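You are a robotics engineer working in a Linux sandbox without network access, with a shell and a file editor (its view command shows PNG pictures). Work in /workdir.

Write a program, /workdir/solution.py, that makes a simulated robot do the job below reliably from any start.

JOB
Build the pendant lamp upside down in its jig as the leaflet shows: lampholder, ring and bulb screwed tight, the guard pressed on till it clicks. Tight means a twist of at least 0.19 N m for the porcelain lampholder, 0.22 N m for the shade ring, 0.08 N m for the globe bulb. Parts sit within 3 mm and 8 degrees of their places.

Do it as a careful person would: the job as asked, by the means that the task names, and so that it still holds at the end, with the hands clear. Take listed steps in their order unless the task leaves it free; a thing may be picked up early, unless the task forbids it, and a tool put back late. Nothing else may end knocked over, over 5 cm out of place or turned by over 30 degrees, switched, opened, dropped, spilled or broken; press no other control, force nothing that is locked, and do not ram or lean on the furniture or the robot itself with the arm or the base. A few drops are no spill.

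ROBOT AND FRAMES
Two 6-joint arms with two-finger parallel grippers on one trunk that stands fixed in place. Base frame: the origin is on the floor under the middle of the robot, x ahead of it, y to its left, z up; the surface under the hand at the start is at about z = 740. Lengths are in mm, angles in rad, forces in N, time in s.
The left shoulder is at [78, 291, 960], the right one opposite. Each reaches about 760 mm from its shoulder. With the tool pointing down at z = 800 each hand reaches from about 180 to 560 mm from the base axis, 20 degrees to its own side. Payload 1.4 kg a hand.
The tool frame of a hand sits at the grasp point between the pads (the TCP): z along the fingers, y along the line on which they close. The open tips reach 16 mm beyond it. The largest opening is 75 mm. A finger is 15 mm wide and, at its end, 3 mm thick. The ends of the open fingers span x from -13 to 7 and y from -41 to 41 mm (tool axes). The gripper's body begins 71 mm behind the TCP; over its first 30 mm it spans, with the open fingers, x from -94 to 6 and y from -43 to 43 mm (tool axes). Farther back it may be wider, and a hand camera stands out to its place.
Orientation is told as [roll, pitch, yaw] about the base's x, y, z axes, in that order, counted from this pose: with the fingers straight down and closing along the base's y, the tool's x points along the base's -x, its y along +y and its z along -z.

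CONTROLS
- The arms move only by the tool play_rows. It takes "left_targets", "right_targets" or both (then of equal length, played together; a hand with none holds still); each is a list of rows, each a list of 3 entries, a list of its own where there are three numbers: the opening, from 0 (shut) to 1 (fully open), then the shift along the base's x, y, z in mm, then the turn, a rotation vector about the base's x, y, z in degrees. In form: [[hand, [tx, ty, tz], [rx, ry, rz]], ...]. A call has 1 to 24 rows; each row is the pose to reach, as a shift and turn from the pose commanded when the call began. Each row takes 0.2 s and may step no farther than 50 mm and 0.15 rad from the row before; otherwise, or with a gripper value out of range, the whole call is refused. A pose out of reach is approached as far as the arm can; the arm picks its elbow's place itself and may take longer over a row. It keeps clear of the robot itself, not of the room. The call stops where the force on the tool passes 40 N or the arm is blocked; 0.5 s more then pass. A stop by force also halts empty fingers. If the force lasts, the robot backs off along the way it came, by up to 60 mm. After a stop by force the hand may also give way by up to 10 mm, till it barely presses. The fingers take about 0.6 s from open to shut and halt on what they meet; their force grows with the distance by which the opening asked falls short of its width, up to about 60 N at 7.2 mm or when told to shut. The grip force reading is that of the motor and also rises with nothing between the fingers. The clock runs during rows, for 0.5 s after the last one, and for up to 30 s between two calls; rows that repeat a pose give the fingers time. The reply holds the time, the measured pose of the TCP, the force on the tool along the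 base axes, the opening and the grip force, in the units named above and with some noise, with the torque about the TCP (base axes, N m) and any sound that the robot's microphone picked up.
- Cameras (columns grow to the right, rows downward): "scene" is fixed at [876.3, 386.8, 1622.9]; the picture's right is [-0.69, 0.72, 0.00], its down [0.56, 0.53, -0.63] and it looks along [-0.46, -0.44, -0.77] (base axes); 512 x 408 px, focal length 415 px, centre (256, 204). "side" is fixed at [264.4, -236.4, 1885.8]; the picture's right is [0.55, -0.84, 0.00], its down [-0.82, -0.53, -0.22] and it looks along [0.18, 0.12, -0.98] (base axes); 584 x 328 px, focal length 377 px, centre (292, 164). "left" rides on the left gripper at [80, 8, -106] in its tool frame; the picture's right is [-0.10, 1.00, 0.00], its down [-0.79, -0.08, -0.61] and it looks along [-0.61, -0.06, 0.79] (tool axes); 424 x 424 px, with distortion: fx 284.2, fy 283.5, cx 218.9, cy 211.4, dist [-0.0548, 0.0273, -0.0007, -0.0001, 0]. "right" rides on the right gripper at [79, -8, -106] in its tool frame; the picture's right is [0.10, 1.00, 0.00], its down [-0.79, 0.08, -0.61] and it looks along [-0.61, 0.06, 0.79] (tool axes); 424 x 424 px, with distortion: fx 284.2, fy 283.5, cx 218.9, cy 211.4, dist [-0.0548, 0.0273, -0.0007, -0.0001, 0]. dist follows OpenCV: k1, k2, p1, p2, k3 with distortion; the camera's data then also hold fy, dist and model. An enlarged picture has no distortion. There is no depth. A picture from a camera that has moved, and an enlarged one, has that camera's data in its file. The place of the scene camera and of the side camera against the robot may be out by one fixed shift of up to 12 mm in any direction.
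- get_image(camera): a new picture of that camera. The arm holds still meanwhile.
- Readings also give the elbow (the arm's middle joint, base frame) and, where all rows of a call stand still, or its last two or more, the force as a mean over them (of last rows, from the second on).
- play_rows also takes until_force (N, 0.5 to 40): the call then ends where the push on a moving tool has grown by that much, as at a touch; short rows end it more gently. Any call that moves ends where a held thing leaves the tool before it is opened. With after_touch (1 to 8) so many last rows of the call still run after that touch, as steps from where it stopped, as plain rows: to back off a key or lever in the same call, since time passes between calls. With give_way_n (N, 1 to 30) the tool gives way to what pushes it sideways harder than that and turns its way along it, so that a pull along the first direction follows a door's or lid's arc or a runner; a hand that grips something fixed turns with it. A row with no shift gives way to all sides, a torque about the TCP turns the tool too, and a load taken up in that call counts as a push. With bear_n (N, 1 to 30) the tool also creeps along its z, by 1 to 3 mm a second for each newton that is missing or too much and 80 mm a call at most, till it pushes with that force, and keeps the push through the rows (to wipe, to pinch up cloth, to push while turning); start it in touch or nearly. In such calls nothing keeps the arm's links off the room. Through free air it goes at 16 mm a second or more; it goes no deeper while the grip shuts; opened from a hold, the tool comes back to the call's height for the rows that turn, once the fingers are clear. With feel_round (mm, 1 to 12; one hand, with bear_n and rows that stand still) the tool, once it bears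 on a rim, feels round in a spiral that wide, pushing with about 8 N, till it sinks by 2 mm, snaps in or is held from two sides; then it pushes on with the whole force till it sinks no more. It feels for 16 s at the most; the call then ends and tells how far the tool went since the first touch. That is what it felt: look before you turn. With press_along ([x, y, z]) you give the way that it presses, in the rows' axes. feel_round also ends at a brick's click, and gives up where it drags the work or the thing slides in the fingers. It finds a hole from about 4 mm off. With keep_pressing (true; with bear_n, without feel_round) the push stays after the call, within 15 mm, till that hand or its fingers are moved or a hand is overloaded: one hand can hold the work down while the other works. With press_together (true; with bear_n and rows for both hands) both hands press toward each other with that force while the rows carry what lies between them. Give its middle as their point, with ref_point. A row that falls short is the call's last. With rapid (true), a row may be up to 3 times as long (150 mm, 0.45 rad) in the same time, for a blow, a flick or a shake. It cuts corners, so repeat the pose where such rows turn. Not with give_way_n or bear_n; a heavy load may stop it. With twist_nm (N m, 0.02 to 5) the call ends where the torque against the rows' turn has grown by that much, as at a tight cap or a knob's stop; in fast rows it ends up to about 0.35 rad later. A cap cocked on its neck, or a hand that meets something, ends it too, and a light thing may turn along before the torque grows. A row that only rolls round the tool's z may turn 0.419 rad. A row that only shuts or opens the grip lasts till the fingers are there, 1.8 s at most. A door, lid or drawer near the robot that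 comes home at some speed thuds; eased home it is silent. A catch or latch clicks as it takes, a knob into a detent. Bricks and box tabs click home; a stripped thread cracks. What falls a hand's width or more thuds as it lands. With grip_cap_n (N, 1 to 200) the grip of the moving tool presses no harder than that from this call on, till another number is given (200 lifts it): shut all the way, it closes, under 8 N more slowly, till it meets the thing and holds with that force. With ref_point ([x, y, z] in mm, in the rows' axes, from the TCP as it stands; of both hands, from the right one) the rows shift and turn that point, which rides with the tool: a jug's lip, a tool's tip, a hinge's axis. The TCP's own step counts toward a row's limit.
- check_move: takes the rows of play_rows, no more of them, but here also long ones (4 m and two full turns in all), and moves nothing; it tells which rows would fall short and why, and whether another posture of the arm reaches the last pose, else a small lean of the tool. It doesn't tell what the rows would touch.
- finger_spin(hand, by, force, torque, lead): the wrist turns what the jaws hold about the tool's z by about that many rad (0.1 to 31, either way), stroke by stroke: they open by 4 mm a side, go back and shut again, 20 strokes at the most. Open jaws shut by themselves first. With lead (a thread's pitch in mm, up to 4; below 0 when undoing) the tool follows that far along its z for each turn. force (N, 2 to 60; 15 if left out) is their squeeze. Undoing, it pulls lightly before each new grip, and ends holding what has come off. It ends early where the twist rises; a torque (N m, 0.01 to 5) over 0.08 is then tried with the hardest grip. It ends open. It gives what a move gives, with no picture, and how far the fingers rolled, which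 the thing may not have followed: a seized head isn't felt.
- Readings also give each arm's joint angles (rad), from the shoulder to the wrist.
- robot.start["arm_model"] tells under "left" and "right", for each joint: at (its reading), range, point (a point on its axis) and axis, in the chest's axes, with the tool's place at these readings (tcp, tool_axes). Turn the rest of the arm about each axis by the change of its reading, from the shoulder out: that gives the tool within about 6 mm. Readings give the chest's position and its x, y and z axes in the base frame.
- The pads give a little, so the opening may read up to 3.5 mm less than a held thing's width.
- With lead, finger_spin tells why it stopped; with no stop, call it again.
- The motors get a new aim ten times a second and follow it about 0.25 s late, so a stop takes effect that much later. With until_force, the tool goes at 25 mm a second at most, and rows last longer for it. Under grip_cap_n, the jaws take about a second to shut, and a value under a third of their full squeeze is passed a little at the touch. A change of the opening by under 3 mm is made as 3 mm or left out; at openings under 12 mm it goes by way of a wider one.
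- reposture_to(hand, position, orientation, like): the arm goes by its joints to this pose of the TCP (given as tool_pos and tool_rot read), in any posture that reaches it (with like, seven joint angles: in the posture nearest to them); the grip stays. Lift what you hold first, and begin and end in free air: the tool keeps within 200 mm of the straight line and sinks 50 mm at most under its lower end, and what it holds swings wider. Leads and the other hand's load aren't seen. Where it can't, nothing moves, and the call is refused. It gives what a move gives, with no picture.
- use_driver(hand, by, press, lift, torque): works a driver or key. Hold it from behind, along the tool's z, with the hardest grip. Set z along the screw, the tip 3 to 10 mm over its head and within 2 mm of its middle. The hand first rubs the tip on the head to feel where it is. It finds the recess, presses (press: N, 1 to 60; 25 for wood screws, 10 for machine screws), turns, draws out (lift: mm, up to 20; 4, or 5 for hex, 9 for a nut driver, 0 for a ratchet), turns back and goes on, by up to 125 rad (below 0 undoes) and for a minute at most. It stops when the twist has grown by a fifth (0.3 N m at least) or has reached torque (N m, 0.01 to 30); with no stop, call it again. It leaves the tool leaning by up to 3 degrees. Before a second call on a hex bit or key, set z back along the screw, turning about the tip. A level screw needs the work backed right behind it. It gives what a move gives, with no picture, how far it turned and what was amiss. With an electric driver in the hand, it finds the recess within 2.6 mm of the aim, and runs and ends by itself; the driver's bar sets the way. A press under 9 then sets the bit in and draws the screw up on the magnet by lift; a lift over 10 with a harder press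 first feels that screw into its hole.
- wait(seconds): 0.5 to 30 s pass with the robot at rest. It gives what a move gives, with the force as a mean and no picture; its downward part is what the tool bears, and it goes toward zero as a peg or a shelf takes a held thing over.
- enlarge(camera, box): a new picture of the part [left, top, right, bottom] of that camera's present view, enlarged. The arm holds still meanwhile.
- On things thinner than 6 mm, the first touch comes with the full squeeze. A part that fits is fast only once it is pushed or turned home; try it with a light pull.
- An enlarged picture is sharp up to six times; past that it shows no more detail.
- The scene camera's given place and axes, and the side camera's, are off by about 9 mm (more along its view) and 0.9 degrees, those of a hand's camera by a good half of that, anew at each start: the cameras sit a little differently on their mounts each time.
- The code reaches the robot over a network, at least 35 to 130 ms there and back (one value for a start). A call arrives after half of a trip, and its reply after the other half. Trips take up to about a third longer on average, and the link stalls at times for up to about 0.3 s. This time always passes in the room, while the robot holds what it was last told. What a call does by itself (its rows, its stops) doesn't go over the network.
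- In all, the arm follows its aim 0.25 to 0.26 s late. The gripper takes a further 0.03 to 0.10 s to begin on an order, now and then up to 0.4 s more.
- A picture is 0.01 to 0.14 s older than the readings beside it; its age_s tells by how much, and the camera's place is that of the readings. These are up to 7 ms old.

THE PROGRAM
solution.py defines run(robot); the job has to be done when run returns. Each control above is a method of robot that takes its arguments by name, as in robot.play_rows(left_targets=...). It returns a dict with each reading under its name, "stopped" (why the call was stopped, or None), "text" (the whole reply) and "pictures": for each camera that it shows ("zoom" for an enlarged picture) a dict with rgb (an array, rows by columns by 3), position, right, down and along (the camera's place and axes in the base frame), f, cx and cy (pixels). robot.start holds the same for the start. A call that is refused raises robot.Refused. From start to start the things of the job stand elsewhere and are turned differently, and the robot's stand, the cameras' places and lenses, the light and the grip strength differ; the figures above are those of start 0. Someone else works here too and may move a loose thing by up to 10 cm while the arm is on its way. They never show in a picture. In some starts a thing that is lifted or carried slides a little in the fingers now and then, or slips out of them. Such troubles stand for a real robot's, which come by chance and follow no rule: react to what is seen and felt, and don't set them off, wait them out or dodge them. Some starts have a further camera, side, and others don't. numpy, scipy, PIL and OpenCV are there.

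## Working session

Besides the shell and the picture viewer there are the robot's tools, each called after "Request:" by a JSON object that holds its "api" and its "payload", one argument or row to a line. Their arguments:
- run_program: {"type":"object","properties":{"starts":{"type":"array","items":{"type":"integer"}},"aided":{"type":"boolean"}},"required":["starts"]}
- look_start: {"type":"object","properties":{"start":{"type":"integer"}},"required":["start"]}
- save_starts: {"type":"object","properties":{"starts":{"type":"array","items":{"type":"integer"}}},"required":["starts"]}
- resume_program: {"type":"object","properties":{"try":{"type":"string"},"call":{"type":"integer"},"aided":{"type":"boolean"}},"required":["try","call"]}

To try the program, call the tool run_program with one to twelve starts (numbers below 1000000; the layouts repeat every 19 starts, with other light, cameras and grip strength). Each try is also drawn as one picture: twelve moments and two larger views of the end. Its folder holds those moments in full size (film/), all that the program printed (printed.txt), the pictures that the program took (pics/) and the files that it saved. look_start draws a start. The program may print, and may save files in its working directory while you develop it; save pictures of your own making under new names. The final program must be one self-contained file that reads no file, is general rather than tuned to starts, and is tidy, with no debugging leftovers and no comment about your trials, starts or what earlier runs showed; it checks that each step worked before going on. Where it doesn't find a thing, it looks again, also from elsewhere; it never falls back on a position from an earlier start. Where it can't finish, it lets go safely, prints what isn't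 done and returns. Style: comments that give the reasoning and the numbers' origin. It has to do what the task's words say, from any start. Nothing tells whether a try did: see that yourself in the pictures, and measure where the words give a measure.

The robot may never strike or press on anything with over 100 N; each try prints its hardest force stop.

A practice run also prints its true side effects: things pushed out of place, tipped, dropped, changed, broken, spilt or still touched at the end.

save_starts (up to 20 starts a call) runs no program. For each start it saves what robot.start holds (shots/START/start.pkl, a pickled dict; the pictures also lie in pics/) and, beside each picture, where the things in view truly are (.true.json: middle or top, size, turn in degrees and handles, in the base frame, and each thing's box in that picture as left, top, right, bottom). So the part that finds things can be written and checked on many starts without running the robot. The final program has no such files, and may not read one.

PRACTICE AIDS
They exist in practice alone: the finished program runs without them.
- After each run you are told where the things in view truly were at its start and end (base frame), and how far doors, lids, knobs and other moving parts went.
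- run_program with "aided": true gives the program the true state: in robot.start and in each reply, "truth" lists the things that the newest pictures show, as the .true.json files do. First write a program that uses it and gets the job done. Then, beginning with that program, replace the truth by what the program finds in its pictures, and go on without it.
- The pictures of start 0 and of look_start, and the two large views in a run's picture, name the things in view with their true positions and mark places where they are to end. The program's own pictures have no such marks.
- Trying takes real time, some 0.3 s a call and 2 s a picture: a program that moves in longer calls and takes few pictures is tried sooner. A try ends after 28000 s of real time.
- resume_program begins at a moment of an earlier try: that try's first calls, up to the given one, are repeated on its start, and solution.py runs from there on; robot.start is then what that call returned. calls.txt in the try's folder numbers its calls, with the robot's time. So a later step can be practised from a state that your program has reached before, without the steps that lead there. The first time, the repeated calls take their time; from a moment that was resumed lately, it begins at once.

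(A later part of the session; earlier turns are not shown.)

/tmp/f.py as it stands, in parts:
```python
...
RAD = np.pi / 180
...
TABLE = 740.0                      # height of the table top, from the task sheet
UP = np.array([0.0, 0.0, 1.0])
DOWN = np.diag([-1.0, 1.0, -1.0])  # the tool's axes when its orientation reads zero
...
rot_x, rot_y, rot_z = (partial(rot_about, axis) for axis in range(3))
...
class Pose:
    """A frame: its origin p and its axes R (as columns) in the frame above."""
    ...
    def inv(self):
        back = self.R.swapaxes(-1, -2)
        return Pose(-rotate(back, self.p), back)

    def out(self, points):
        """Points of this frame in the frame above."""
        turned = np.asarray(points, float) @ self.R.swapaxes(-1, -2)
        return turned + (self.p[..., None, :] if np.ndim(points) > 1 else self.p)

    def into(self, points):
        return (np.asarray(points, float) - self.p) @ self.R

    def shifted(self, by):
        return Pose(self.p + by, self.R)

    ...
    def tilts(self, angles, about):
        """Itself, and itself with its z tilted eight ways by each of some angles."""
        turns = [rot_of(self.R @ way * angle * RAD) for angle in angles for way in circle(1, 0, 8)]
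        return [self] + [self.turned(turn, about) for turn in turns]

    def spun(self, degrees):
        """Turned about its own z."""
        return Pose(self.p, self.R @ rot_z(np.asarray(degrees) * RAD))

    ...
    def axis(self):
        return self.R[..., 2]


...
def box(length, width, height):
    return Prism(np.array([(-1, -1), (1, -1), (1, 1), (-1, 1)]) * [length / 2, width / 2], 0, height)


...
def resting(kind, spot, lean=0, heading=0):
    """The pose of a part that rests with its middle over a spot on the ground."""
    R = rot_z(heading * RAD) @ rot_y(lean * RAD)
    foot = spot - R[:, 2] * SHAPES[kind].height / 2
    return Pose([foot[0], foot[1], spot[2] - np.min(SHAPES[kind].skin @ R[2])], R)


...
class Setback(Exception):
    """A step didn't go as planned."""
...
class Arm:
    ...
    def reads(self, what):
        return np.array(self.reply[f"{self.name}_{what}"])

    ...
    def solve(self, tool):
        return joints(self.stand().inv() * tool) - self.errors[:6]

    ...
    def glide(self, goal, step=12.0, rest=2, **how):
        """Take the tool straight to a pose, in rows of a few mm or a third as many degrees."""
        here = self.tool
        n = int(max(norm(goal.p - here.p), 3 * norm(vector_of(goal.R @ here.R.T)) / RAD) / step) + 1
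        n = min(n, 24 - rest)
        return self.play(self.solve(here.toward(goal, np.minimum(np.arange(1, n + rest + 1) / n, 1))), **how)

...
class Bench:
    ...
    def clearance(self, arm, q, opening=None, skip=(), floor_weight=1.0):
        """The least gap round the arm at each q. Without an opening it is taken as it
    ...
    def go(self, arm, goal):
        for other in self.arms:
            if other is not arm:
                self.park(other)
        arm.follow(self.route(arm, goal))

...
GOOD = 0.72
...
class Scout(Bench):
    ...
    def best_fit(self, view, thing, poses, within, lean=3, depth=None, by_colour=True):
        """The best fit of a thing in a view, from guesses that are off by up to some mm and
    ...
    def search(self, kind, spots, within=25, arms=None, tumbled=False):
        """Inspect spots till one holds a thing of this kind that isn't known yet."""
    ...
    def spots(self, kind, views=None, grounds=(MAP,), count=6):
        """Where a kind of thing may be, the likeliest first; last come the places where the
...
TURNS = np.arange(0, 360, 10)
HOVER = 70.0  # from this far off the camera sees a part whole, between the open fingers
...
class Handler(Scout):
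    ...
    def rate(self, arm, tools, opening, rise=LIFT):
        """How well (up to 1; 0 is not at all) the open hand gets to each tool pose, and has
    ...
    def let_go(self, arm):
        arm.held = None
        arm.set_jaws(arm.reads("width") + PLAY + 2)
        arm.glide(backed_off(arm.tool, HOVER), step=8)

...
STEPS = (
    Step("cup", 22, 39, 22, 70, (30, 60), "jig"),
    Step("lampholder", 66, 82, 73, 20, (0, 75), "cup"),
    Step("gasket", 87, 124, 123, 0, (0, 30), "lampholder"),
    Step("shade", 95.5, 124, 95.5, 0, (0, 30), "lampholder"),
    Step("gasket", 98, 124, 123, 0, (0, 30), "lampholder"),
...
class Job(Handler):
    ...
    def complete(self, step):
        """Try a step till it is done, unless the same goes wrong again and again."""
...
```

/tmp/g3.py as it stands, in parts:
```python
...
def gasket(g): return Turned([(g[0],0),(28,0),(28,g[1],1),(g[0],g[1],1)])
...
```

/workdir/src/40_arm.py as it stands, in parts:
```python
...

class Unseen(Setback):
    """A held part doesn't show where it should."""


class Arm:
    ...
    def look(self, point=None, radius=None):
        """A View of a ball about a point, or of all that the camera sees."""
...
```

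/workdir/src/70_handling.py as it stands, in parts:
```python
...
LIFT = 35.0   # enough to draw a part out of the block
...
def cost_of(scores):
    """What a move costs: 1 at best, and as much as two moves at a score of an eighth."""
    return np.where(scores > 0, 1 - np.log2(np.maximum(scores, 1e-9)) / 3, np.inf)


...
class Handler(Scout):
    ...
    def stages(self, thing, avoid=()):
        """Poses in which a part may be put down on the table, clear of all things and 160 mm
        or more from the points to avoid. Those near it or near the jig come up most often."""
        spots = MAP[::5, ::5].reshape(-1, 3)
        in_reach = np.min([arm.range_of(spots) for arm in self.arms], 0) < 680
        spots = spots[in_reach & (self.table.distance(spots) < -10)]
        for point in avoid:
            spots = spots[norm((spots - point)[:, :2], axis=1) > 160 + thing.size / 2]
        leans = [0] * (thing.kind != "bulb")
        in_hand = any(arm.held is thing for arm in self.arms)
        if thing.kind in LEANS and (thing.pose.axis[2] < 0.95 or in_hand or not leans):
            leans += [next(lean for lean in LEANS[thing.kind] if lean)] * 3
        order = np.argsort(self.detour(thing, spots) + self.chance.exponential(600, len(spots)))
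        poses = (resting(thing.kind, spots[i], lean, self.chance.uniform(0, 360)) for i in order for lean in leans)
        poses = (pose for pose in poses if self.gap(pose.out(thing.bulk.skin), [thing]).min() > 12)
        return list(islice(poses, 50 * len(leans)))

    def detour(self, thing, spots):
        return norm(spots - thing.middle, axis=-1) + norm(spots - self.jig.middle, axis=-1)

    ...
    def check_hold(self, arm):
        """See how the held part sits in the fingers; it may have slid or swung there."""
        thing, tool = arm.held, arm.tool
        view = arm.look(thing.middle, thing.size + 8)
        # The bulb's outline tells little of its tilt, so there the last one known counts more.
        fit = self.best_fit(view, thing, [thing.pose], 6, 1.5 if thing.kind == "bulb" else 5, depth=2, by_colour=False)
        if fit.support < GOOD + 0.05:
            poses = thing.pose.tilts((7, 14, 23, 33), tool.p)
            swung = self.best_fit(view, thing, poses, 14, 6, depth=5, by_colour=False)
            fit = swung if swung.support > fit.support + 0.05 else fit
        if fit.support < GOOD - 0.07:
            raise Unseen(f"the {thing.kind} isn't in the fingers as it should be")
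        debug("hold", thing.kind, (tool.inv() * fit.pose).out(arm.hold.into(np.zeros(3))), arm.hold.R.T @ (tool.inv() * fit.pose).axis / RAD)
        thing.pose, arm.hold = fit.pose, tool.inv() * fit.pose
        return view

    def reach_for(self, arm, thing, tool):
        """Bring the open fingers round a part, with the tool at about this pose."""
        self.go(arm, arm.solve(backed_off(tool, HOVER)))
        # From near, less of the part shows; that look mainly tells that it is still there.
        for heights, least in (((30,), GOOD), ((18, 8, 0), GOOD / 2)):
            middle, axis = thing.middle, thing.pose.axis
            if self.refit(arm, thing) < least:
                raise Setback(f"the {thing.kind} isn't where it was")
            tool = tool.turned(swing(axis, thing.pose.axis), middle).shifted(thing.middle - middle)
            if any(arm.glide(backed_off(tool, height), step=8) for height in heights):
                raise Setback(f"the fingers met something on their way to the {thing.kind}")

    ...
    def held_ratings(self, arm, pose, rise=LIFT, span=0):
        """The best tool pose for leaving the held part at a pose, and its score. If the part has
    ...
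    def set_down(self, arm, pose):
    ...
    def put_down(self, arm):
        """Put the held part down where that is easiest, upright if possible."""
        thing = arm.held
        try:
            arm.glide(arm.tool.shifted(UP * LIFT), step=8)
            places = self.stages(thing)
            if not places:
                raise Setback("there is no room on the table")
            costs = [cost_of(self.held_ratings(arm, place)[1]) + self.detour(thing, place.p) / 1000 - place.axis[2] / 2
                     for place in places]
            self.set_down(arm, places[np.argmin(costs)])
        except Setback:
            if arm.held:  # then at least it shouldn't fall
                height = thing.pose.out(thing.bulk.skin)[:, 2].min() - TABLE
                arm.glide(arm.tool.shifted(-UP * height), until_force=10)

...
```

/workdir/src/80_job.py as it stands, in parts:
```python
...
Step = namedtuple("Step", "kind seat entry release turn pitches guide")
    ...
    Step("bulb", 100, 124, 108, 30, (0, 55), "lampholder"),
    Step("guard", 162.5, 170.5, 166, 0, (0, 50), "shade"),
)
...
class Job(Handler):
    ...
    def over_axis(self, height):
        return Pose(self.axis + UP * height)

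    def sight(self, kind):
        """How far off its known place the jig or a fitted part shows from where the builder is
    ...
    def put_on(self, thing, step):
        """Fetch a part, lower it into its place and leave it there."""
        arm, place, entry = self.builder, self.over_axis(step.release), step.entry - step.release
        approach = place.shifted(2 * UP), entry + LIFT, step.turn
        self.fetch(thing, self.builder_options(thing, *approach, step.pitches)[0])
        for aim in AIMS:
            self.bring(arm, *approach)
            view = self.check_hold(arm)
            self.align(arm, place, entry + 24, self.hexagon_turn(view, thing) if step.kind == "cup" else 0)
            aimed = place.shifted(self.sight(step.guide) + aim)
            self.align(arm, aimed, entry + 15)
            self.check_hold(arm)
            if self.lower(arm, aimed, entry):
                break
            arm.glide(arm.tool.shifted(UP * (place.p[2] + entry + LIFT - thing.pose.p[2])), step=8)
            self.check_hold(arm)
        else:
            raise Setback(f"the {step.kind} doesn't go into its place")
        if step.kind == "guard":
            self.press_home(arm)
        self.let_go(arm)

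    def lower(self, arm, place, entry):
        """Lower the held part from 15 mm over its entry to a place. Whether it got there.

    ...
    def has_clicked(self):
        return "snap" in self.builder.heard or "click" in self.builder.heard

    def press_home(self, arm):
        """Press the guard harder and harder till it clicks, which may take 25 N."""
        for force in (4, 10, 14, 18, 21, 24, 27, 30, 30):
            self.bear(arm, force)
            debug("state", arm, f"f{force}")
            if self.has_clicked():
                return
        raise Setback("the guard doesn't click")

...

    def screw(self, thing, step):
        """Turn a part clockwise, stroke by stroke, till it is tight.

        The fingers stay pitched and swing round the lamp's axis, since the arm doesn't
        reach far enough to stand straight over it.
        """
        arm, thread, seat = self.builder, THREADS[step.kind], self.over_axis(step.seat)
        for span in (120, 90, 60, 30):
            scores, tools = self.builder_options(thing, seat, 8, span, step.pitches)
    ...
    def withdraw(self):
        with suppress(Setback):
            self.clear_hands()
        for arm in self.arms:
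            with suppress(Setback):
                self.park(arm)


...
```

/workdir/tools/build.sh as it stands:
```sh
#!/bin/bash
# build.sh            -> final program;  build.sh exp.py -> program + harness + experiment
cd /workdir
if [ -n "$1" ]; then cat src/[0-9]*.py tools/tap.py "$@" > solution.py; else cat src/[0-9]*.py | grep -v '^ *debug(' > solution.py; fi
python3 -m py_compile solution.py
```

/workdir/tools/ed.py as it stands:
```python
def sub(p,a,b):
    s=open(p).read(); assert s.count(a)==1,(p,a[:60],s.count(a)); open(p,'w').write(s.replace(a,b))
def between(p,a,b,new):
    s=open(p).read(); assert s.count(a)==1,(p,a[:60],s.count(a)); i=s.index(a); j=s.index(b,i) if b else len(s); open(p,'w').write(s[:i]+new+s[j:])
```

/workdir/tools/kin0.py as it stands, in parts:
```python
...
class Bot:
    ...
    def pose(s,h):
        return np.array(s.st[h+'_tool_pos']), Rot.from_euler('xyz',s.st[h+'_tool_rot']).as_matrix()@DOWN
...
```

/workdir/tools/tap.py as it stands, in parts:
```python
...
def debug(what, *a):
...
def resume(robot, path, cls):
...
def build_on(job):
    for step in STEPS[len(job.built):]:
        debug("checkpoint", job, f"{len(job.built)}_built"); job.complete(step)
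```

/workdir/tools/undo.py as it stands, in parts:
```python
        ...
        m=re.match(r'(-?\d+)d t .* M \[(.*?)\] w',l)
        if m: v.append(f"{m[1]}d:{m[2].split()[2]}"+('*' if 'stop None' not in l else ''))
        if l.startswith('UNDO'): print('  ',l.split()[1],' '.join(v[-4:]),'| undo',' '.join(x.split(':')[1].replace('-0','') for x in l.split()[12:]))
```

```bash
cd /workdir; python3 - <<'E'
exec(open('/workdir/tools/ed.py').read())
p='/workdir/src/80_job.py'
sub(p,'''        if step.kind == "guard":
            self.press_home(arm)
        self.let_go(arm)
''','''        self.let_go(arm)
        if step.kind == "guard":
            self.press_home(thing, step)
''')
between(p,'    def press_home(self, arm):','    def screw(self','''    def poise(self, thing, step, opening, high=np.zeros(3)):
        """Bring the fingertips over a part that lies on the lamp, if possible with one of them on
        its high side. Returns the tool's pose at which they have pushed it to its seat."""
        arm, thing.pose = self.builder, self.over_axis(step.seat)
        pitches = np.array([18, 12, 24, 6, 30, 38, 46]) * RAD
        tips = thing.pose.spun(TURNS)[:, None] * Pose(UP * thing.shape.height, rot_y(-pitches) @ DOWN)
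        tools = tips * Pose([-6, 0, -16])  # a pitched finger touches with the front edge of its end
        scores = self.rate(arm, tools.shifted(UP * 5), opening, HOVER) * (1 + 3 * np.abs(tools.R[..., 1] @ high))
        if not scores.any():
            raise Setback(f"the hand can't get at the {step.kind}")
        tool = tools[np.unravel_index(scores.argmax(), scores.shape)]
        across = np.cross(UP, tool.R[:, 1])
        tool = tool.shifted(8 * across * (across @ high))
        arm.opening = opening
        self.go(arm, arm.solve(tool.shifted(UP * (step.entry - step.seat + 26))))
        return tool

    def push(self, tool, heights, force):
        """Go down through some heights over a pose, till a force is passed or something clicks,
        and come up again. Each step of 5 mm that is held up adds about 7 N."""
        arm = self.builder
        for height in heights:
            stopped = arm.glide(tool.shifted(UP * height))
            debug("state", arm, f"push{height:.0f} {arm.tool.p - tool.p}")
            if stopped or arm.reads("contact_force")[2] > force or self.has_clicked():
                break
        arm.glide(tool.shifted(UP * HOVER), step=8)

    def push_down(self, gasket, step, force):
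        """Push a gasket that clings to the barrel toward its seat, and 2 mm past it.

        The two fingertips pass 3 mm clear of the barrel. A cocked gasket wedges, so they are
        set to meet its high side first.
        """
        high = -gasket.pose.axis * [1, 1, 0] / max(norm(gasket.pose.axis[:2]), 0.15)
        top = gasket.pose.out(gasket.shape.skin)[:, 2].max() - TABLE - step.seat - gasket.shape.height
        tool = self.poise(gasket, step, 46, high)
        self.push(tool.shifted(self.sight(step.guide)), np.linspace(top + 8, -2, round(top / 5) + 3), force)

    def press_home(self, guard, step):
        """Press the guard on till it clicks. That may take 25 N, under which its hub would slide
        through a grip, so the fingertips press on the hub's top instead."""
        self.push(self.poise(guard, step, 4), [18, 10, 3] + [-2] * 12, 31)
        if not self.has_clicked():
            raise Setback("the guard doesn't click")

''')
sub(p,'Step("guard", 162.5, 170.5, 166,','Step("guard", 162.5, 170.5, 165,')
E
cat > exp/guard.py <<'E'
import os
@guarded
def run(robot, box):
    job, tap = resume(robot, open('/workdir/exp/path.txt').read().strip(), Job); box.append(tap)
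    np.set_printoptions(precision=1)
    build_on(job); job.withdraw()
E
echo /workdir/runs/046_start76/state_7_built.pkl > exp/path.txt; tools/build.sh exp/guard.py; grep -h "CHECKPOINT 7_built" runs/046_start76/dbg.txt runs/044_start74/dbg.txt runs/036_start42/dbg.txt
```

```text
CHECKPOINT 7_built after call 565
CHECKPOINT 7_built after call 671
CHECKPOINT 7_built after call 594
```

Request:
{"api": "resume_program", "payload": {
  "try": "046_start76",
  "call": 565
}}

```text
start 76: the program ran to its end; ended at 1654 s after 200 calls; force stops 0; side effects: none; picture: runs/047_start76/film.png
truly, at the start (base frame, mm): socket cup middle [639.0, -93.0, 770.0], turned 78.0 degrees; shade gasket middle [409.0, -232.0, 744.0], turned 119.0 degrees; dome shade middle [618.0, 181.0, 777.0], turned 174.0 degrees; shade gasket middle [363.0, -524.0, 744.0], turned -69.0 degrees; porcelain lampholder middle [445.0, 287.0, 769.0], turned 33.0 degrees; shade ring middle [354.0, -641.0, 747.0], turned -98.0 degrees; globe bulb middle [464.0, -32.0, 759.0], turned 37.0 degrees; wire guard middle [533.0, -555.0, 771.0], turned -175.0 degrees; parts block middle [355.0, 30.0, 755.0], turned -90.0 degrees
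truly, at the end (base frame, mm): socket cup middle [510.0, -220.0, 792.0], turned 25.0 degrees; shade gasket middle [510.0, -221.0, 831.0], turned -178.0 degrees; dome shade middle [509.0, -220.0, 873.0], turned -172.0 degrees; shade gasket middle [509.0, -220.0, 842.0], turned -84.0 degrees; porcelain lampholder middle [510.0, -220.0, 835.0], turned -120.0 degrees; shade ring middle [510.0, -220.0, 853.0], turned -104.0 degrees; globe bulb middle [510.0, -220.0, 883.0], turned 124.0 degrees; wire guard middle [510.0, -220.0, 935.0], turned 52.0 degrees; lamp leaflet middle [831.0, -208.0, 873.0], turned -94.0 degrees; parts block middle [355.0, 30.0, 755.0], turned -90.0 degrees; oak floor sample middle [350.0, 820.0, 748.0], turned -98.0 degrees
Setback: the guard doesn't click.
Setback: the guard doesn't click.
Setback: the guard doesn't click.
Setback: the guard doesn't click.
Setback: the guard doesn't click.
EXC
```

```bash
cd /workdir; sed -n '/^lowered/,$p' runs/047*/dbg.txt | sed 's/part .*F \[/F [/; s/ stop None//' | cut -c1-150 | head -24
```

```text
lowered [-0.   1.  -0.1] [ 0.3 -0.2 57.3]
push18 [ 0.2 -0.1 18.9] t 1408.3 tool [ 501.8 -223.6 1001.3] F [3.7 1.6 1.7] Fm [3.6 1.  1.7] M [-0.  0. -0.] w 3.4 0.0 
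push10 [-0.7 -0.8  9.3] t 1409.5 tool [ 500.9 -224.4  991.6] F [3.7 1.5 0.9] Fm [5.8 1.4 2.2] M [ 0.  0. -0.] w 3.4 0.1 
push3 [-0.1 -0.2  4.8] t 1410.6 tool [ 501.5 -223.8  987.1] F [-1.3  0.3 -0.5] Fm [-1.7 -0.2  0.4] M [ 0. -0.  0.] w 3.4 0.0 
push-2 [ 0.4  0.2 -0.6] t 1411.8 tool [ 502.1 -223.4  981.7] F [-0.2 -0.3  1.1] Fm [-0.2  0.2  2.1] M [-0.   0.1  0. ] w 3.4 0.0 
push-2 [ 0.7  0.1 -1.9] t 1412.9 tool [ 502.4 -223.4  980.4] F [2.9 1.  4.7] Fm [3.4 0.6 5. ] M [0. 0. 0.] w 3.4 0.2 
push-2 [ 0.7  0.1 -1.9] t 1414.1 tool [ 502.4 -223.4  980.4] F [1.8 0.1 4.6] Fm [2.8 0.4 4.6] M [ 0.   0.1 -0. ] w 3.4 0.1 
push-2 [ 0.4  0.4 -2. ] t 1415.2 tool [ 502.1 -223.1  980.4] F [2.6 0.7 4.8] Fm [3.8 0.9 4.7] M [0.  0.1 0. ] w 3.4 0.1 
push-2 [ 0.4  1.1 -1.9] t 1416.4 tool [ 502.1 -222.4  980.4] F [-4.6 -1.  -0.2] Fm [-4.3 -1.  -0.6] M [ 0.1 -0.   0.1] w 3.4 0.1 
push-2 [ 0.6  0.2 -2. ] t 1417.5 tool [ 502.3 -223.3  980.4] F [-3.5 -1.4  0.1] Fm [-4.4 -0.7 -0. ] M [ 0.  0. -0.] w 3.4 0.0 
push-2 [ 0.6 -0.9 -1.9] t 1418.7 tool [ 502.2 -224.5  980.4] F [2.7 1.  3.7] Fm [4.1 1.4 4.2] M [-0.   0.1 -0.1] w 3.4 0.1 
push-2 [ 0.6 -0.4 -2.1] t 1419.8 tool [ 502.3 -224.   980.2] F [-3.9 -0.4  0.8] Fm [-1.4 -0.   1.1] M [ 0. -0.  0.] w 3.4 0.0 
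push-2 [ 0.4 -0.2 -1.6] t 1421.0 tool [ 502.1 -223.8  980.7] F [2.1 0.8 0.6] Fm [2.3 0.6 1.9] M [-0.  -0.  -0.1] w 3.4 0.0 
push-2 [ 0.4 -0.1 -1.8] t 1422.1 tool [ 502.1 -223.6  980.5] F [3.3 1.1 4.6] Fm [4.1 0.8 4.4] M [-0.  0. -0.] w 3.4 0.0 
push-2 [ 0.   0.7 -2.2] t 1423.2 tool [ 501.7 -222.8  980.1] F [-5.9 -1.1 -2.3] Fm [ 0.7 -0.5  2.5] M [-0.  -0.1  0.1] w 3.4 0.0 
push-2 [-0.1  0.7 -2.1] t 1424.4 tool [ 501.6 -222.8  980.2] F [-2.2 -1.1  0.4] Fm [-2.9 -0.4 -0.1] M [ 0.  -0.1  0. ] w 3.4 0.1 
SETBACK the guard doesn't click
fit#8 right guard 0.94 217 [ 504.8 -222.6  902.9] [ 0.   0.1 57.3]
hop guard right 0 40 pick 0.59 cost 1.50 None
fit#9 right guard 0.84 200 [ 504.9 -223.2  902.2] [ 0.3  0.3 57.3]
fit#10 right guard 0.83 240 [ 504.5 -221.3  902.5] [ 0.2  0.2 57.3]
grip guard 24.5 59.6
fit#11 right guard 0.93 345 [ 502.4 -222.7  935.5] [ 0.4  0.1 57.3]
hold guard [ 0.8  0.6 -0.3] [-0.2 -0.1 57.3]
```

```bash
cd /workdir; grep -A12 Traceback runs/047*/dbg.txt | tail -3 | cut -c1-150; grep -n "on the tool\|Setback:" runs/047*/dbg.txt | tail -2 | cut -c1-150; python3 - <<'E'
exec(open('/workdir/tools/ed.py').read())
p='/workdir/src/80_job.py'
sub(p,'''        self.push(self.poise(guard, step, 4), [18, 10, 3] + [-2] * 12, 31)
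''','''        self.push(self.poise(guard, step, 4), np.r_[18, 10, 3, -np.arange(2, 12, 0.6)], 30)
''')
E
tools/build.sh exp/guard.py
```

```text
  File "solution.py", line 1885, in complete
    raise Setback(f"the {step.kind} couldn't be fitted")
lamp.Setback: the guard couldn't be fitted
194:lamp.Setback: the guard couldn't be fitted
```

Request:
{"api": "resume_program", "payload": {
  "try": "046_start76",
  "call": 565
}}

```text
start 76: the program ran to its end; ended at 1437 s after 42 calls; force stops 0; side effects: none; picture: runs/048_start76/film.png
truly, at the start (base frame, mm): socket cup middle [639.0, -93.0, 770.0], turned 78.0 degrees; shade gasket middle [409.0, -232.0, 744.0], turned 119.0 degrees; dome shade middle [618.0, 181.0, 777.0], turned 174.0 degrees; shade gasket middle [363.0, -524.0, 744.0], turned -69.0 degrees; porcelain lampholder middle [445.0, 287.0, 769.0], turned 33.0 degrees; shade ring middle [354.0, -641.0, 747.0], turned -98.0 degrees; globe bulb middle [464.0, -32.0, 759.0], turned 37.0 degrees; wire guard middle [533.0, -555.0, 771.0], turned -175.0 degrees; parts block middle [355.0, 30.0, 755.0], turned -90.0 degrees
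truly, at the end (base frame, mm): dome shade middle [509.0, -220.0, 873.0], turned -171.0 degrees; shade gasket middle [509.0, -220.0, 842.0], turned -84.0 degrees; porcelain lampholder middle [510.0, -220.0, 835.0], turned -120.0 degrees; shade ring middle [510.0, -220.0, 853.0], turned -104.0 degrees; globe bulb middle [510.0, -220.0, 883.0], turned 124.0 degrees; wire guard middle [509.0, -220.0, 934.0], turned -174.0 degrees; oak floor sample middle [350.0, 820.0, 748.0], turned -98.0 degrees
```

```bash
cd /workdir; sed -n '/^lowered/,$p' runs/048*/dbg.txt | sed 's/ t [0-9.]* tool.*Fm \[/ Fm [/; s/ stop None//' | cut -c1-120 | head -20
```

```text
lowered [0.7 2.7 2. ] [ 1.4 -0.5 57.3]
push18 [ 0.4 -0.3 18.7] Fm [ 1.2  0.8 -0.1] M [-0. -0. -0.] w 3.6 0.1 
push10 [-1.1  0.1  8.8] Fm [5.4 1.4 1.6] M [-0.  0.  0.] w 3.6 0.1 
push3 [ 0.9 -0.   5.3] Fm [-0.1  0.3  1.4] M [-0.  0.  0.] w 3.6 0.1 
push-2 [ 0.4  0.2 -1.9] Fm [4.4 0.5 3.3] M [-0.   0.1  0. ] w 3.6 0.1 
push-3 [ 1.  -0.8 -2.1] Fm [1.9 0.7 4.3] M [-0.  0. -0.] w 3.6 0.0 
push-3 [ 0.6  0.4 -2.1] Fm [3.2 0.3 5.8] M [-0.   0.1 -0. ] w 3.6 0.4 
push-4 [ 0.7 -0.3 -2.4] Fm [2.9 0.8 6.1] M [-0.1  0.1  0. ] w 3.6 0.2 
push-4 [ 1.   0.6 -3. ] Fm [-2.  -0.3  6.2] M [-0.1 -0.  -0. ] w 3.6 0.3 
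push-5 [ 2.4  0.3 -3.2] Fm [ 1.1  0.6 10.7] M [-0.1  0.1  0. ] w 3.6 0.1 
push-6 [ 1.3 -0.3 -3.8] Fm [-4.5 -0.8  8.8] M [-0.  0.  0.] w 3.6 0.5 
push-6 [ 2.5  0.6 -4. ] Fm [-2.  -0.6 12.3] M [-0.1  0.1  0. ] w 3.6 0.3 
push-7 [ 2.9  0.2 -4.8] Fm [-3.3 -0.3 13.8] M [-0.1  0.1 -0. ] w 3.6 0.1 
push-7 [ 2.8  0.1 -5.3] Fm [-3.7 -0.6 15.5] M [-0.1  0.   0. ] w 3.6 0.1 
push-8 [ 2.5  1.3 -5.4] Fm [-2.6 -1.1 18.9] M [-0.1  0.1  0. ] w 3.6 0.3 
   ! right stopped: None | heard: snap F [-2.7 -1.5 20.6] M [-0.1  0.1  0. ] w 3.6
push-9 [ 2.5  0.  -6.8] Fm [-2.5 -0.2 20.5] M [-0.1  0.1  0. ] w 3.6 0.1 heard: snap
CHECKPOINT 7_on after call 605
fit#8 right guard 0.93 263 [ 504.4 -221.9  901.9] [ 0.1  0.1 57.3]
on lamp guard True [-0.1  1.6 -0.6] [ 0.1  0.1 57.3]
```

```bash
cd /workdir; python3 - <<'E'
exec(open('/workdir/tools/ed.py').read())
p='/workdir/src/80_job.py'
sub(p,'''        through a grip, so the fingertips press on the hub's top instead."""
        self.push(self.poise(guard, step, 4), np.r_[18, 10, 3, -np.arange(2, 12, 0.6)], 30)
''','''        through a grip, so the fingertips press on the hub's top instead. The arm and the lamp
        yield by a third of a millimetre per newton, so the push has to aim well past the seat."""
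        self.push(self.poise(guard, step, 4), np.r_[18, 10, 3, -np.arange(2, 18, 0.8)], 30)
''')
E
for r in 75 76; do grep -B6 -m1 "SETBACK" runs/046_start$r/dbg.txt | cut -c1-130; done
```

```text
hop cup right 0 30 pick 1.00 cost 1.00 None
fit#30 right cup 0.98 385 [ 344.3 -232.   740. ] [ 0.2  0.  57.3]
fit#31 right cup 0.95 373 [ 344.1 -232.6  739.7] [ 0.3  0.  57.3]
grip cup 53.1 45.2
fit#32 right cup 0.43 255 [ 343.3 -234.5  774.2] [-0.   0.1 57.3]
fit#33 right cup 0.55 158 [ 332.2 -234.7  779.6] [13.8 -0.3 55.6]
SETBACK the cup isn't in the fingers as it should be
grip lampholder 38.8 28.7
fit#40 right lampholder 0.96 247 [437.6 283.2 771.8] [ 0.4  0.4 57.3]
hold lampholder [-0.7  0.5  0. ] [-0.1  0.3 57.3]
bring 0.9946657903597963
fit#41 right lampholder 0.56 251 [ 503.7 -217.6  859.8] [-1.6 -0.2 57.3]
fit#42 right lampholder 0.62 237 [ 507.2 -221.1  856.8] [-10.   -0.2  56.4]
SETBACK the lampholder isn't in the fingers as it should be
```

```bash
cd /workdir; python3 - <<'E'
import cv2,numpy as np
ims=[cv2.imread(f'runs/046_start{r}/fit{n:03d}.jpg') for r,n in ((75,32),(75,33),(76,41),(76,42))]
cv2.imwrite('/tmp/a.png',np.hstack(ims))
E
```

```text
(no output)
```

View /tmp/a.png

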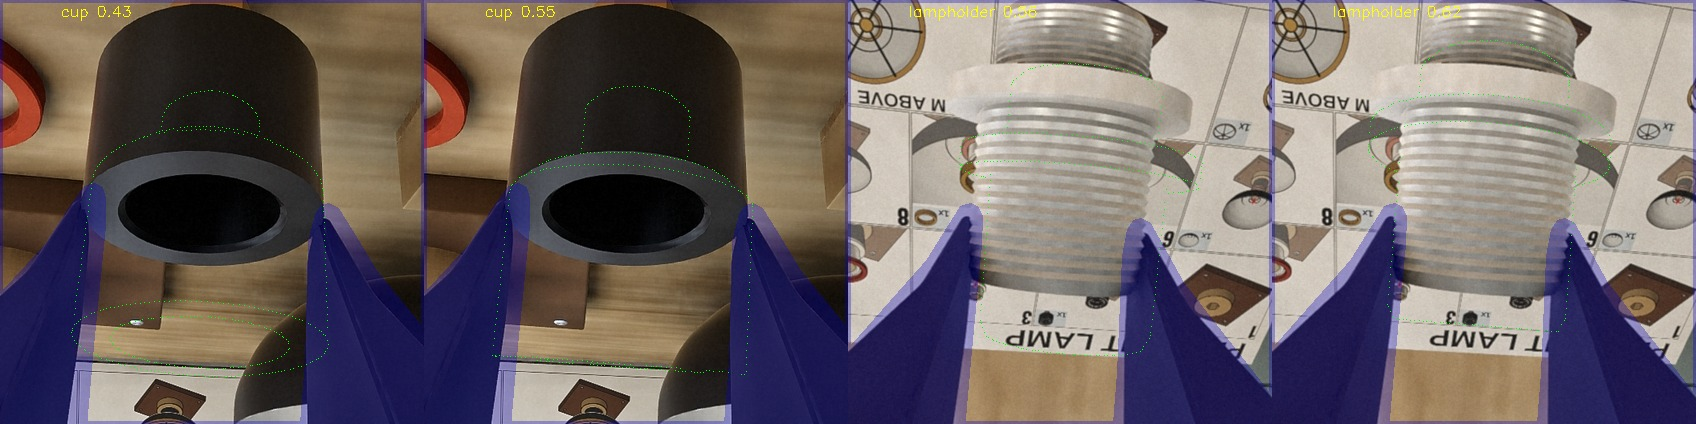

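```bash
cd /workdir; cp -r src src_v4; python3 - <<'E'
exec(open('/workdir/tools/ed.py').read())
S='/workdir/src/'; p=S+'70_handling.py'
between(p,'        if fit.support < GOOD + 0.05:','    def reach_for(','''        if fit.support < GOOD + 0.05:
            wider = arm.look(thing.middle - UP * 10, thing.size + 25)
            poses = thing.pose.tilts((7, 14, 23, 33), tool.p) + [thing.pose.shifted(-UP * z) for z in (9, 18, 27)]
            moved = self.best_fit(wider, thing, poses, 14, 6, depth=5, by_colour=False)
            if moved.support > fit.support + 0.05:
                view, fit = wider, moved
        if fit.support < GOOD - 0.07:
            raise BadHold(f"the {thing.kind} isn't in the fingers as it should be")
        slid = norm(fit.pose.into(tool.p) - thing.pose.into(tool.p))
        debug("hold", thing.kind, (tool.inv() * fit.pose).out(arm.hold.into(np.zeros(3))), arm.hold.R.T @ (tool.inv() * fit.pose).axis / RAD)
        thing.pose, arm.hold = fit.pose, tool.inv() * fit.pose
        if slid > 10:  # that is about as much as the pads overlap it
            raise BadHold(f"the {thing.kind} has slid {slid:.0f} mm in the fingers")
        return view

''')
sub(p,'''        order = np.argsort(self.detour(thing, spots) + self.chance.exponential(600, len(spots)))
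        poses = (resting(thing.kind, spots[i], lean, self.chance.uniform(0, 360)) for i in order for lean in leans)
''','''        ranks = self.detour(thing, spots) + self.chance.exponential(600, len(spots))
        if in_hand:
            ranks[np.argsort(norm(spots - thing.middle, axis=1))[:4]] = 0
        poses = (resting(thing.kind, spot, lean, self.chance.uniform(0, 360))
                 for spot in spots[np.argsort(ranks)] for lean in leans)
''')
sub(p,'''        """Put the held part down where that is easiest, upright if possible."""
        thing = arm.held
        try:
            arm.glide(arm.tool.shifted(UP * LIFT), step=8)
''','''        """Put the held part down close by, as its hold may be failing; upright if possible."""
        thing = arm.held
        try:
            if self.clearance(arm, arm.q, floor_weight=5) < 10:
                arm.glide(arm.tool.shifted(UP * LIFT), step=8)
''')
between(p,'            costs = [cost_of(self.held_ratings','            self.set_down(arm, places','''            costs = [cost_of(self.held_ratings(arm, place)[1]) + norm(place.p - thing.middle) / 400 - place.axis[2] / 2
                     for place in places]
''')
sub(S+'40_arm.py','''class Unseen(Setback):
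    """A held part doesn't show where it should."""''','''class BadHold(Setback):
    """A held part isn't where it should be in the fingers."""''')
E
sed -i 's/Unseen/BadHold/g' src/*.py tools/tap.py tools/mc.py; grep -n "BadHold" src/*.py | cut -c1-140; grep -h "^hold" runs/04[2-6]_*/dbg.txt | python3 -c "
import sys,re,numpy as np,collections
D=collections.defaultdict(list)
for l in sys.stdin:
    v=[float(x) for x in re.search(r'\[(.*?)\]',l)[1].split()]; D[l.split()[1]].append(np.linalg.norm(v))
for k,v in D.items(): print(k,len(v),np.sort(v)[-6:].round(1))"
grep -h "CHECKPOINT 0_built" runs/046_start75/dbg.txt; grep -h "CHECKPOINT 1_built" runs/046_start76/dbg.txt
cat > exp/one.py <<'E'
@guarded
def run(robot, box):
    job, tap = resume(robot, open('/workdir/exp/path.txt').read().strip(), Job); box.append(tap)
    np.set_printoptions(precision=1)
    job.complete(STEPS[len(job.built)]) if len(job.built) != 1 else (setattr(job, 'screw', lambda *a: 1 / 0), job.complete(STEPS[1]))
E
```

```text
src/40_arm.py:36:class BadHold(Setback):
src/70_handling.py:189:            raise BadHold(f"the {thing.kind} isn't in the fingers as it should be")
src/70_handling.py:194:            raise BadHold(f"the {thing.kind} has slid {slid:.0f} mm in the fingers")
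src/70_handling.py:269:        with suppress(BadHold):  # then the touch will tell where it ends
src/80_job.py:112:        with suppress(BadHold):  # in its place much of it may be hidden
cup 72 [1.8 1.8 2.  2.1 2.1 2.8]
lampholder 135 [2.5 2.6 2.7 3.  3.9 4.7]
gasket 142 [3.5 3.9 4.  4.  4.1 4.2]
bulb 110 [2.2 2.4 2.4 2.6 2.9 3.3]
shade 80 [5.3 5.5 5.6 5.8 7.1 7.9]
ring 76 [2.4 2.4 2.5 2.5 2.8 3.3]
guard 72 [2.1 2.1 2.1 2.1 2.2 2.4]
CHECKPOINT 0_built after call 117
CHECKPOINT 1_built after call 143
```

```bash
cd /workdir; sed -i 's/if slid > 10:  # that is about as much as the pads overlap it/if slid > 12:  # then the pads have little left to hold/' src/70_handling.py; echo /workdir/runs/046_start75/state_0_built.pkl > exp/path.txt; tools/build.sh exp/one.py
```

```text
(no output)
```

Request:
{"api": "resume_program", "payload": {
  "try": "046_start75",
  "call": 117
}}

```text
start 75: the program ran to its end; ended at 377 s after 47 calls; force stops 0; side effects: none; picture: runs/049_start75/film.png
truly, at the start (base frame, mm): socket cup middle [348.0, -230.0, 770.0], turned 57.0 degrees; shade gasket middle [385.0, -312.0, 744.0], turned -1.0 degrees; dome shade middle [554.0, -96.0, 777.0], turned -15.0 degrees; shade gasket middle [346.0, -510.0, 744.0], turned -99.0 degrees; porcelain lampholder middle [485.0, 141.0, 769.0], turned 39.0 degrees; shade ring middle [364.0, -689.0, 747.0], turned -58.0 degrees; globe bulb middle [354.0, 146.0, 759.0], turned 130.0 degrees; wire guard middle [559.0, -627.0, 771.0], turned -16.0 degrees; parts block middle [355.0, -70.0, 755.0], turned -90.0 degrees
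truly, at the end (base frame, mm): socket cup middle [510.0, -320.0, 792.0], turned 31.0 degrees; shade gasket middle [385.0, -312.0, 744.0], turned -1.0 degrees; dome shade middle [554.0, -96.0, 777.0], turned -15.0 degrees; shade gasket middle [346.0, -510.0, 744.0], turned -99.0 degrees; porcelain lampholder middle [485.0, 141.0, 769.0], turned 39.0 degrees; shade ring middle [364.0, -689.0, 747.0], turned -58.0 degrees; globe bulb middle [354.0, 146.0, 759.0], turned 130.0 degrees; wire guard middle [559.0, -627.0, 771.0], turned -16.0 degrees; parts block middle [355.0, -70.0, 755.0], turned -90.0 degrees; lamp leaflet middle [813.0, -245.0, 873.0], turned -85.0 degrees
Setback: the cup has slid 27 mm in the fingers.
```

```bash
cd /workdir; grep -v "^h[0-9]\|^hexagon" runs/049*/dbg.txt | cut -c1-130 | head -22; echo /workdir/runs/046_start76/state_1_built.pkl > exp/path.txt
```

```text
hop cup right 0 30 pick 1.00 cost 1.00 None
fit#1 right cup 0.97 380 [ 344.1 -231.8  739.9] [ 0.2  0.1 57.3]
fit#2 right cup 0.95 382 [ 344.3 -232.2  739.7] [ 0.3  0.  57.3]
grip cup 53.1 44.7
fit#3 right cup 0.46 267 [ 352.9 -234.8  772.6] [ 1.2  0.8 57.3]
fit#4 right cup 0.97 296 [ 340.1 -236.4  746.1] [ 0.3  0.9 57.3]
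hold cup [14.7 -2.7 22.1] [-0.8  1.2 57.3]
SETBACK the cup has slid 27 mm in the fingers
bring 0.9796314330756379
fit#5 right cup 0.96 369 [ 359.4 -240.7  775.3] [-0.2  0.4 57.3]
hold cup [ 0.1 -0.  -0.2] [-0.  -0.  57.3]
set down [ 4.7  0.6 -0.4] [-0.4  0.5  5. ]
fit#6 right cup 0.96 326 [ 361.3 -237.9  740.1] [ 0.2  0.1 57.3]
hop cup right 0 30 pick 1.00 cost 1.00 None
fit#7 right cup 0.98 380 [ 361.2 -239.4  740. ] [ 0.2  0.  57.3]
fit#8 right cup 0.96 384 [ 361.  -239.2  739.8] [ 0.3  0.  57.3]
grip cup 53.1 45.0
fit#9 right cup 0.93 335 [ 357.7 -242.   773.3] [ 0.7  0.2 57.3]
hold cup [ 0.4 -1.9 -1.2] [ 0.   0.  57.3]
bring 0.999489356093384
fit#10 right cup 0.93 338 [ 508.3 -323.7  815.9] [ 0.  -0.  57.3]
hold cup [-0.1 -0.7  0.3] [ 0.1 -0.1 57.3]
```

Request:
{"api": "resume_program", "payload": {
  "try": "046_start76",
  "call": 143
}}

```text
start 76: the program ran to its end; ended at 439 s after 61 calls; force stops 0; side effects: none; picture: runs/050_start76/film.png
truly, at the start (base frame, mm): socket cup middle [639.0, -93.0, 770.0], turned 78.0 degrees; shade gasket middle [409.0, -232.0, 744.0], turned 119.0 degrees; dome shade middle [618.0, 181.0, 777.0], turned 174.0 degrees; shade gasket middle [363.0, -524.0, 744.0], turned -69.0 degrees; porcelain lampholder middle [445.0, 287.0, 769.0], turned 33.0 degrees; shade ring middle [354.0, -641.0, 747.0], turned -98.0 degrees; globe bulb middle [464.0, -32.0, 759.0], turned 37.0 degrees; wire guard middle [533.0, -555.0, 771.0], turned -175.0 degrees; parts block middle [355.0, 30.0, 755.0], turned -90.0 degrees
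truly, at the end (base frame, mm): socket cup middle [510.0, -221.0, 792.0], turned 30.0 degrees; shade gasket middle [409.0, -232.0, 744.0], turned 119.0 degrees; dome shade middle [618.0, 181.0, 777.0], turned 174.0 degrees; shade gasket middle [363.0, -524.0, 744.0], turned -69.0 degrees; porcelain lampholder middle [510.0, -221.0, 840.0], turned -66.0 degrees; shade ring middle [354.0, -641.0, 747.0], turned -98.0 degrees; globe bulb middle [464.0, -32.0, 759.0], turned 37.0 degrees; wire guard middle [533.0, -555.0, 771.0], turned -175.0 degrees; parts block middle [355.0, 30.0, 755.0], turned -90.0 degrees; lamp leaflet middle [831.0, -208.0, 873.0], turned -94.0 degrees; oak floor sample middle [350.0, 820.0, 748.0], turned -98.0 degrees
EXC
```

```bash
cd /workdir; grep -v "^h[0-9]\|^hexagon" runs/050*/dbg.txt | cut -c1-130 | head -40 | tail -32
```

```text
hold lampholder [ 0.5 -0.6 -1. ] [ 0.1 -0.  57.3]
fit#5 right cup 0.97 219 [ 504.7 -222.9  761.5] [-0.1 -0.1 57.3]
sight cup [ 0.2  0.5 -0.5]
fit#6 right lampholder 0.93 237 [ 504.5 -222.9  836.4] [-0.3  0.  57.3]
hold lampholder [-0.3  0.1  0.3] [-0.   0.  57.3]
fit#7 right lampholder 0.84 198 [ 510.9 -222.4  819.8] [-2.   0.  57.3]
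hold lampholder [-0.3 -0.4  0.4] [-0.4  0.  57.3]
lowered [6.3 0.6 7.3] [-2.   0.  57.3]
fit#8 right lampholder 0.89 235 [ 503.9 -223.1  850.1] [ 0.1  0.1 57.3]
hold lampholder [ 0.3 -0.1 -0.3] [ 0.3  0.  57.3]
bring 0.9969751435775892
fit#9 right lampholder 0.93 240 [ 503.5 -223.9  856.8] [ 0.6 -0.3 57.3]
hold lampholder [ 0.   0.2 -0.2] [ 0.2 -0.  57.3]
fit#10 right cup 0.98 219 [ 505.  -222.2  761.4] [-0.2 -0.1 57.3]
sight cup [ 0.4  1.3 -0.6]
fit#11 right lampholder 0.92 237 [ 506.2 -222.5  836.1] [-0.1  0.2 57.3]
hold lampholder [0.1 0.3 0.1] [-0.1 -0.  57.3]
fit#12 right lampholder 0.84 196 [ 509.6 -222.4  818.7] [-1.8  0.6 57.3]
hold lampholder [-0.2  0.1  0.3] [-0.4  0.  57.3]
lowered [ 4.7 -0.1  6.3] [-1.8  0.6 57.3]
fit#13 right lampholder 0.9 237 [ 504.2 -222.5  851.3] [-0.   0.3 57.3]
hold lampholder [ 0.2 -0.4 -0.2] [ 0.5 -0.  57.3]
bring 0.998122874972641
fit#14 right lampholder 0.9 242 [ 504.  -223.2  857.5] [ 0.2 -0.3 57.3]
hold lampholder [ 0.1  0.3 -0.2] [ 0.1  0.1 57.3]
fit#15 right cup 0.99 221 [ 505.  -223.5  761.5] [-0.1 -0.  57.3]
sight cup [ 0.4  0.  -0.5]
fit#16 right lampholder 0.93 239 [ 506.4 -222.8  837.5] [ 0.1  0.1 57.3]
hold lampholder [-0.5  0.2 -0.1] [-0.1 -0.  57.3]
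fit#17 right lampholder 0.87 236 [ 513.4 -226.5  820.6] [-1.8  0.3 57.3]
hold lampholder [ 0.6 -0.3  0.1] [ 0.1 -0.  57.3]
lowered [ 6.6 -3.   8. ] [-1.8  0.3 57.3]
```

```bash
cd /workdir; python3 - <<'E'
import glob,re,collections
for grp in ('03[469]','04[2346]'):
    C=collections.defaultdict(list)
    for r in sorted(glob.glob(f'runs/{grp}_*')):
        k=None; c=collections.Counter()
        for l in open(r+'/dbg.txt'):
            if l.startswith('CHECKPOINT') and 'built' in l: k=l.split()[1][0]
            if l.startswith('lowered'): c[k]+=1
        for k in '01234567': C[k].append(c[k])
    print(grp); [print('  ',k,''.join(map(str,v))) for k,v in C.items()]
E
grep "^h[0-9]\|^lowered" runs/050*/dbg.txt | sed 's/ t [0-9.]* tool.*Fm \[/ Fm [/; s/ w .*//' | cut -c1-100
```

```text
03[469]
   0 1311113112111111111
   1 1111111111111111111
   2 1111111111111011111
   3 1111111111111011111
   4 1111111111111011111
   5 1111110111111011111
   6 2111110111111011111
   7 1111110111111011111
04[2346]
   0 11111111111111111
   1 14442114111112212
   2 11111111111111111
   3 11111111111111111
   4 11111111111111111
   5 11111111111111111
   6 11111111111111111
   7 11111111111121111
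h16 [ 0.1  0.  16.6] Fm [-3.5 -0.9  0. ] M [-0. -0. -0.]
h8 [1.  0.8 8.1] Fm [-1.9 -1.   1.9] M [0. 0. 0.]
h0 [5.7 1.3 7.2] Fm [-4.7 -1.8  3.4] M [ 0. -0.  0.]
lowered [6.3 0.6 7.3] [-2.   0.  57.3]
h16 [-0.  -0.  15.1] Fm [0.7 0.2 0.8] M [0.  0.  0.1]
h8 [ 0.5 -0.4  9.1] Fm [-1.4 -0.4 -2.4] M [-0. -0.  0.]
h0 [4.1 0.  6.2] Fm [-5.7 -2.3  3.2] M [ 0.  -0.   0.1]
lowered [ 4.7 -0.1  6.3] [-1.8  0.6 57.3]
h16 [ 0.7  0.7 15.5] Fm [-1.1  0.   0.2] M [ 0.   0.1 -0. ]
h8 [ 1.  -0.5  9.4] Fm [-1.2 -1.   1.4] M [-0.   0.1  0. ]
h0 [ 6.9 -2.8  8.6] Fm [-4.8 -1.9  4.9] M [-0.1  0.  -0.1]
lowered [ 6.6 -3.   8. ] [-1.8  0.3 57.3]
h16 [-0.   0.4 15.7] Fm [ 0.1 -0.   1.8] M [0.  0.1 0. ]
h8 [0.7 0.1 9.2] Fm [-3.1 -1.9  0.4] M [ 0.  -0.   0.1]
h0 [ 0.2 -0.2  0.7] Fm [-1.9 -0.9  0.7] M [-0.  0.  0.]
lowered [ 0.5 -0.8  0.9] [-0.2  0.2 57.3]
```

```bash
cd /workdir; python3 - <<'E'
import glob,re,numpy as np
np.set_printoptions(precision=1,suppress=True,linewidth=200)
V=lambda s:np.array([float(x) for x in s.split()])
AIMS=[(0,0),(0,0),(2,0),(-1.62,1.18),(.62,-1.9)]
for grp in ('03[469]','04[2346]'):
  for K in '1356':
    out=[]
    for r in sorted(glob.glob(f'runs/{grp}_*')):
        k=None; n=0
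        for l in open(r+'/dbg.txt'):
            if l.startswith('CHECKPOINT') and 'built' in l: k=l.split()[1][0]
            if k!=K: continue
            if l.startswith('hop'): n=0; pitch=float(l.split()[4])
            m=re.match(r'h(\d+) \[(.*?)\].*?tool \[(.*?)\]',l)
            if m: tool=V(m[3]); 
            if l.startswith('lowered'):
                v=V(re.search(r'\[(.*?)\]',l)[1]); v[:2]+=AIMS[min(n,4)]; n+=1
                if v[2]<4.5:
                    d=tool[:2]-[60,300*np.sign(tool[1])]; d/=np.linalg.norm(d); out.append([v[:2]@d,d[0]*v[1]-d[1]*v[0],pitch,n])
    out=np.array(out); print(grp,K,'radial/side mean',out[:,:2].mean(0),'sd',out[:,:2].std(0))
    if K=='1': print(out.T)
E
```

```text
03[469] 1 radial/side mean [0.2 0.6] sd [0.5 0.6]
[[ 0.2 -0.8  1.3  0.8  0.1  0.5  1.2 -0.2 -0.1  0.2  0.2  0.3 -0.  -0.3  0.3  0.1 -0.4  0.8]
 [ 1.3  0.8  1.2  0.2  0.4  0.6  0.7  0.7  1.5  1.5 -0.4 -0.1  1.2  0.8  0.8 -0.5  0.6  0.2]
 [60.  60.  60.  40.  40.  50.  60.  50.  60.  60.  40.  60.  40.  60.  40.  20.  20.  40. ]
 [ 1.   1.   1.   1.   1.   1.   1.   1.   1.   1.   1.   1.   1.   1.   1.   1.   1.   1. ]]
03[469] 3 radial/side mean [-0.1 -0.1] sd [0.6 0.7]
03[469] 5 radial/side mean [ 0.7 -0. ] sd [0.4 0.7]
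03[469] 6 radial/side mean [1.2 0.2] sd [0.7 0.6]
04[2346] 1 radial/side mean [-0.2  0.8] sd [0.7 0.5]
[[-0.   0.3  0.8  0.2  0.6 -0.2 -0.9 -0.1  0.  -0.8 -0.8 -0.5  0.1 -0.4 -2.3 -0.   0.6]
 [ 1.1  1.   1.6  1.4  1.1  0.4  1.   1.   1.7  0.   0.2  0.8  0.9  0.7  0.1  1.   0.1]
 [30.  60.  60.  60.  50.  40.  40.  60.  40.  20.  20.  40.  30.  40.  60.  60.  60. ]
 [ 1.   4.   4.   4.   2.   1.   1.   4.   1.   1.   1.   1.   1.   2.   2.   1.   2. ]]
04[2346] 3 radial/side mean [0. 0.] sd [0.6 0.5]
04[2346] 5 radial/side mean [ 1.2 -0.2] sd [0.6 0.5]
04[2346] 6 radial/side mean [0.8 0.1] sd [0.7 0.9]
```

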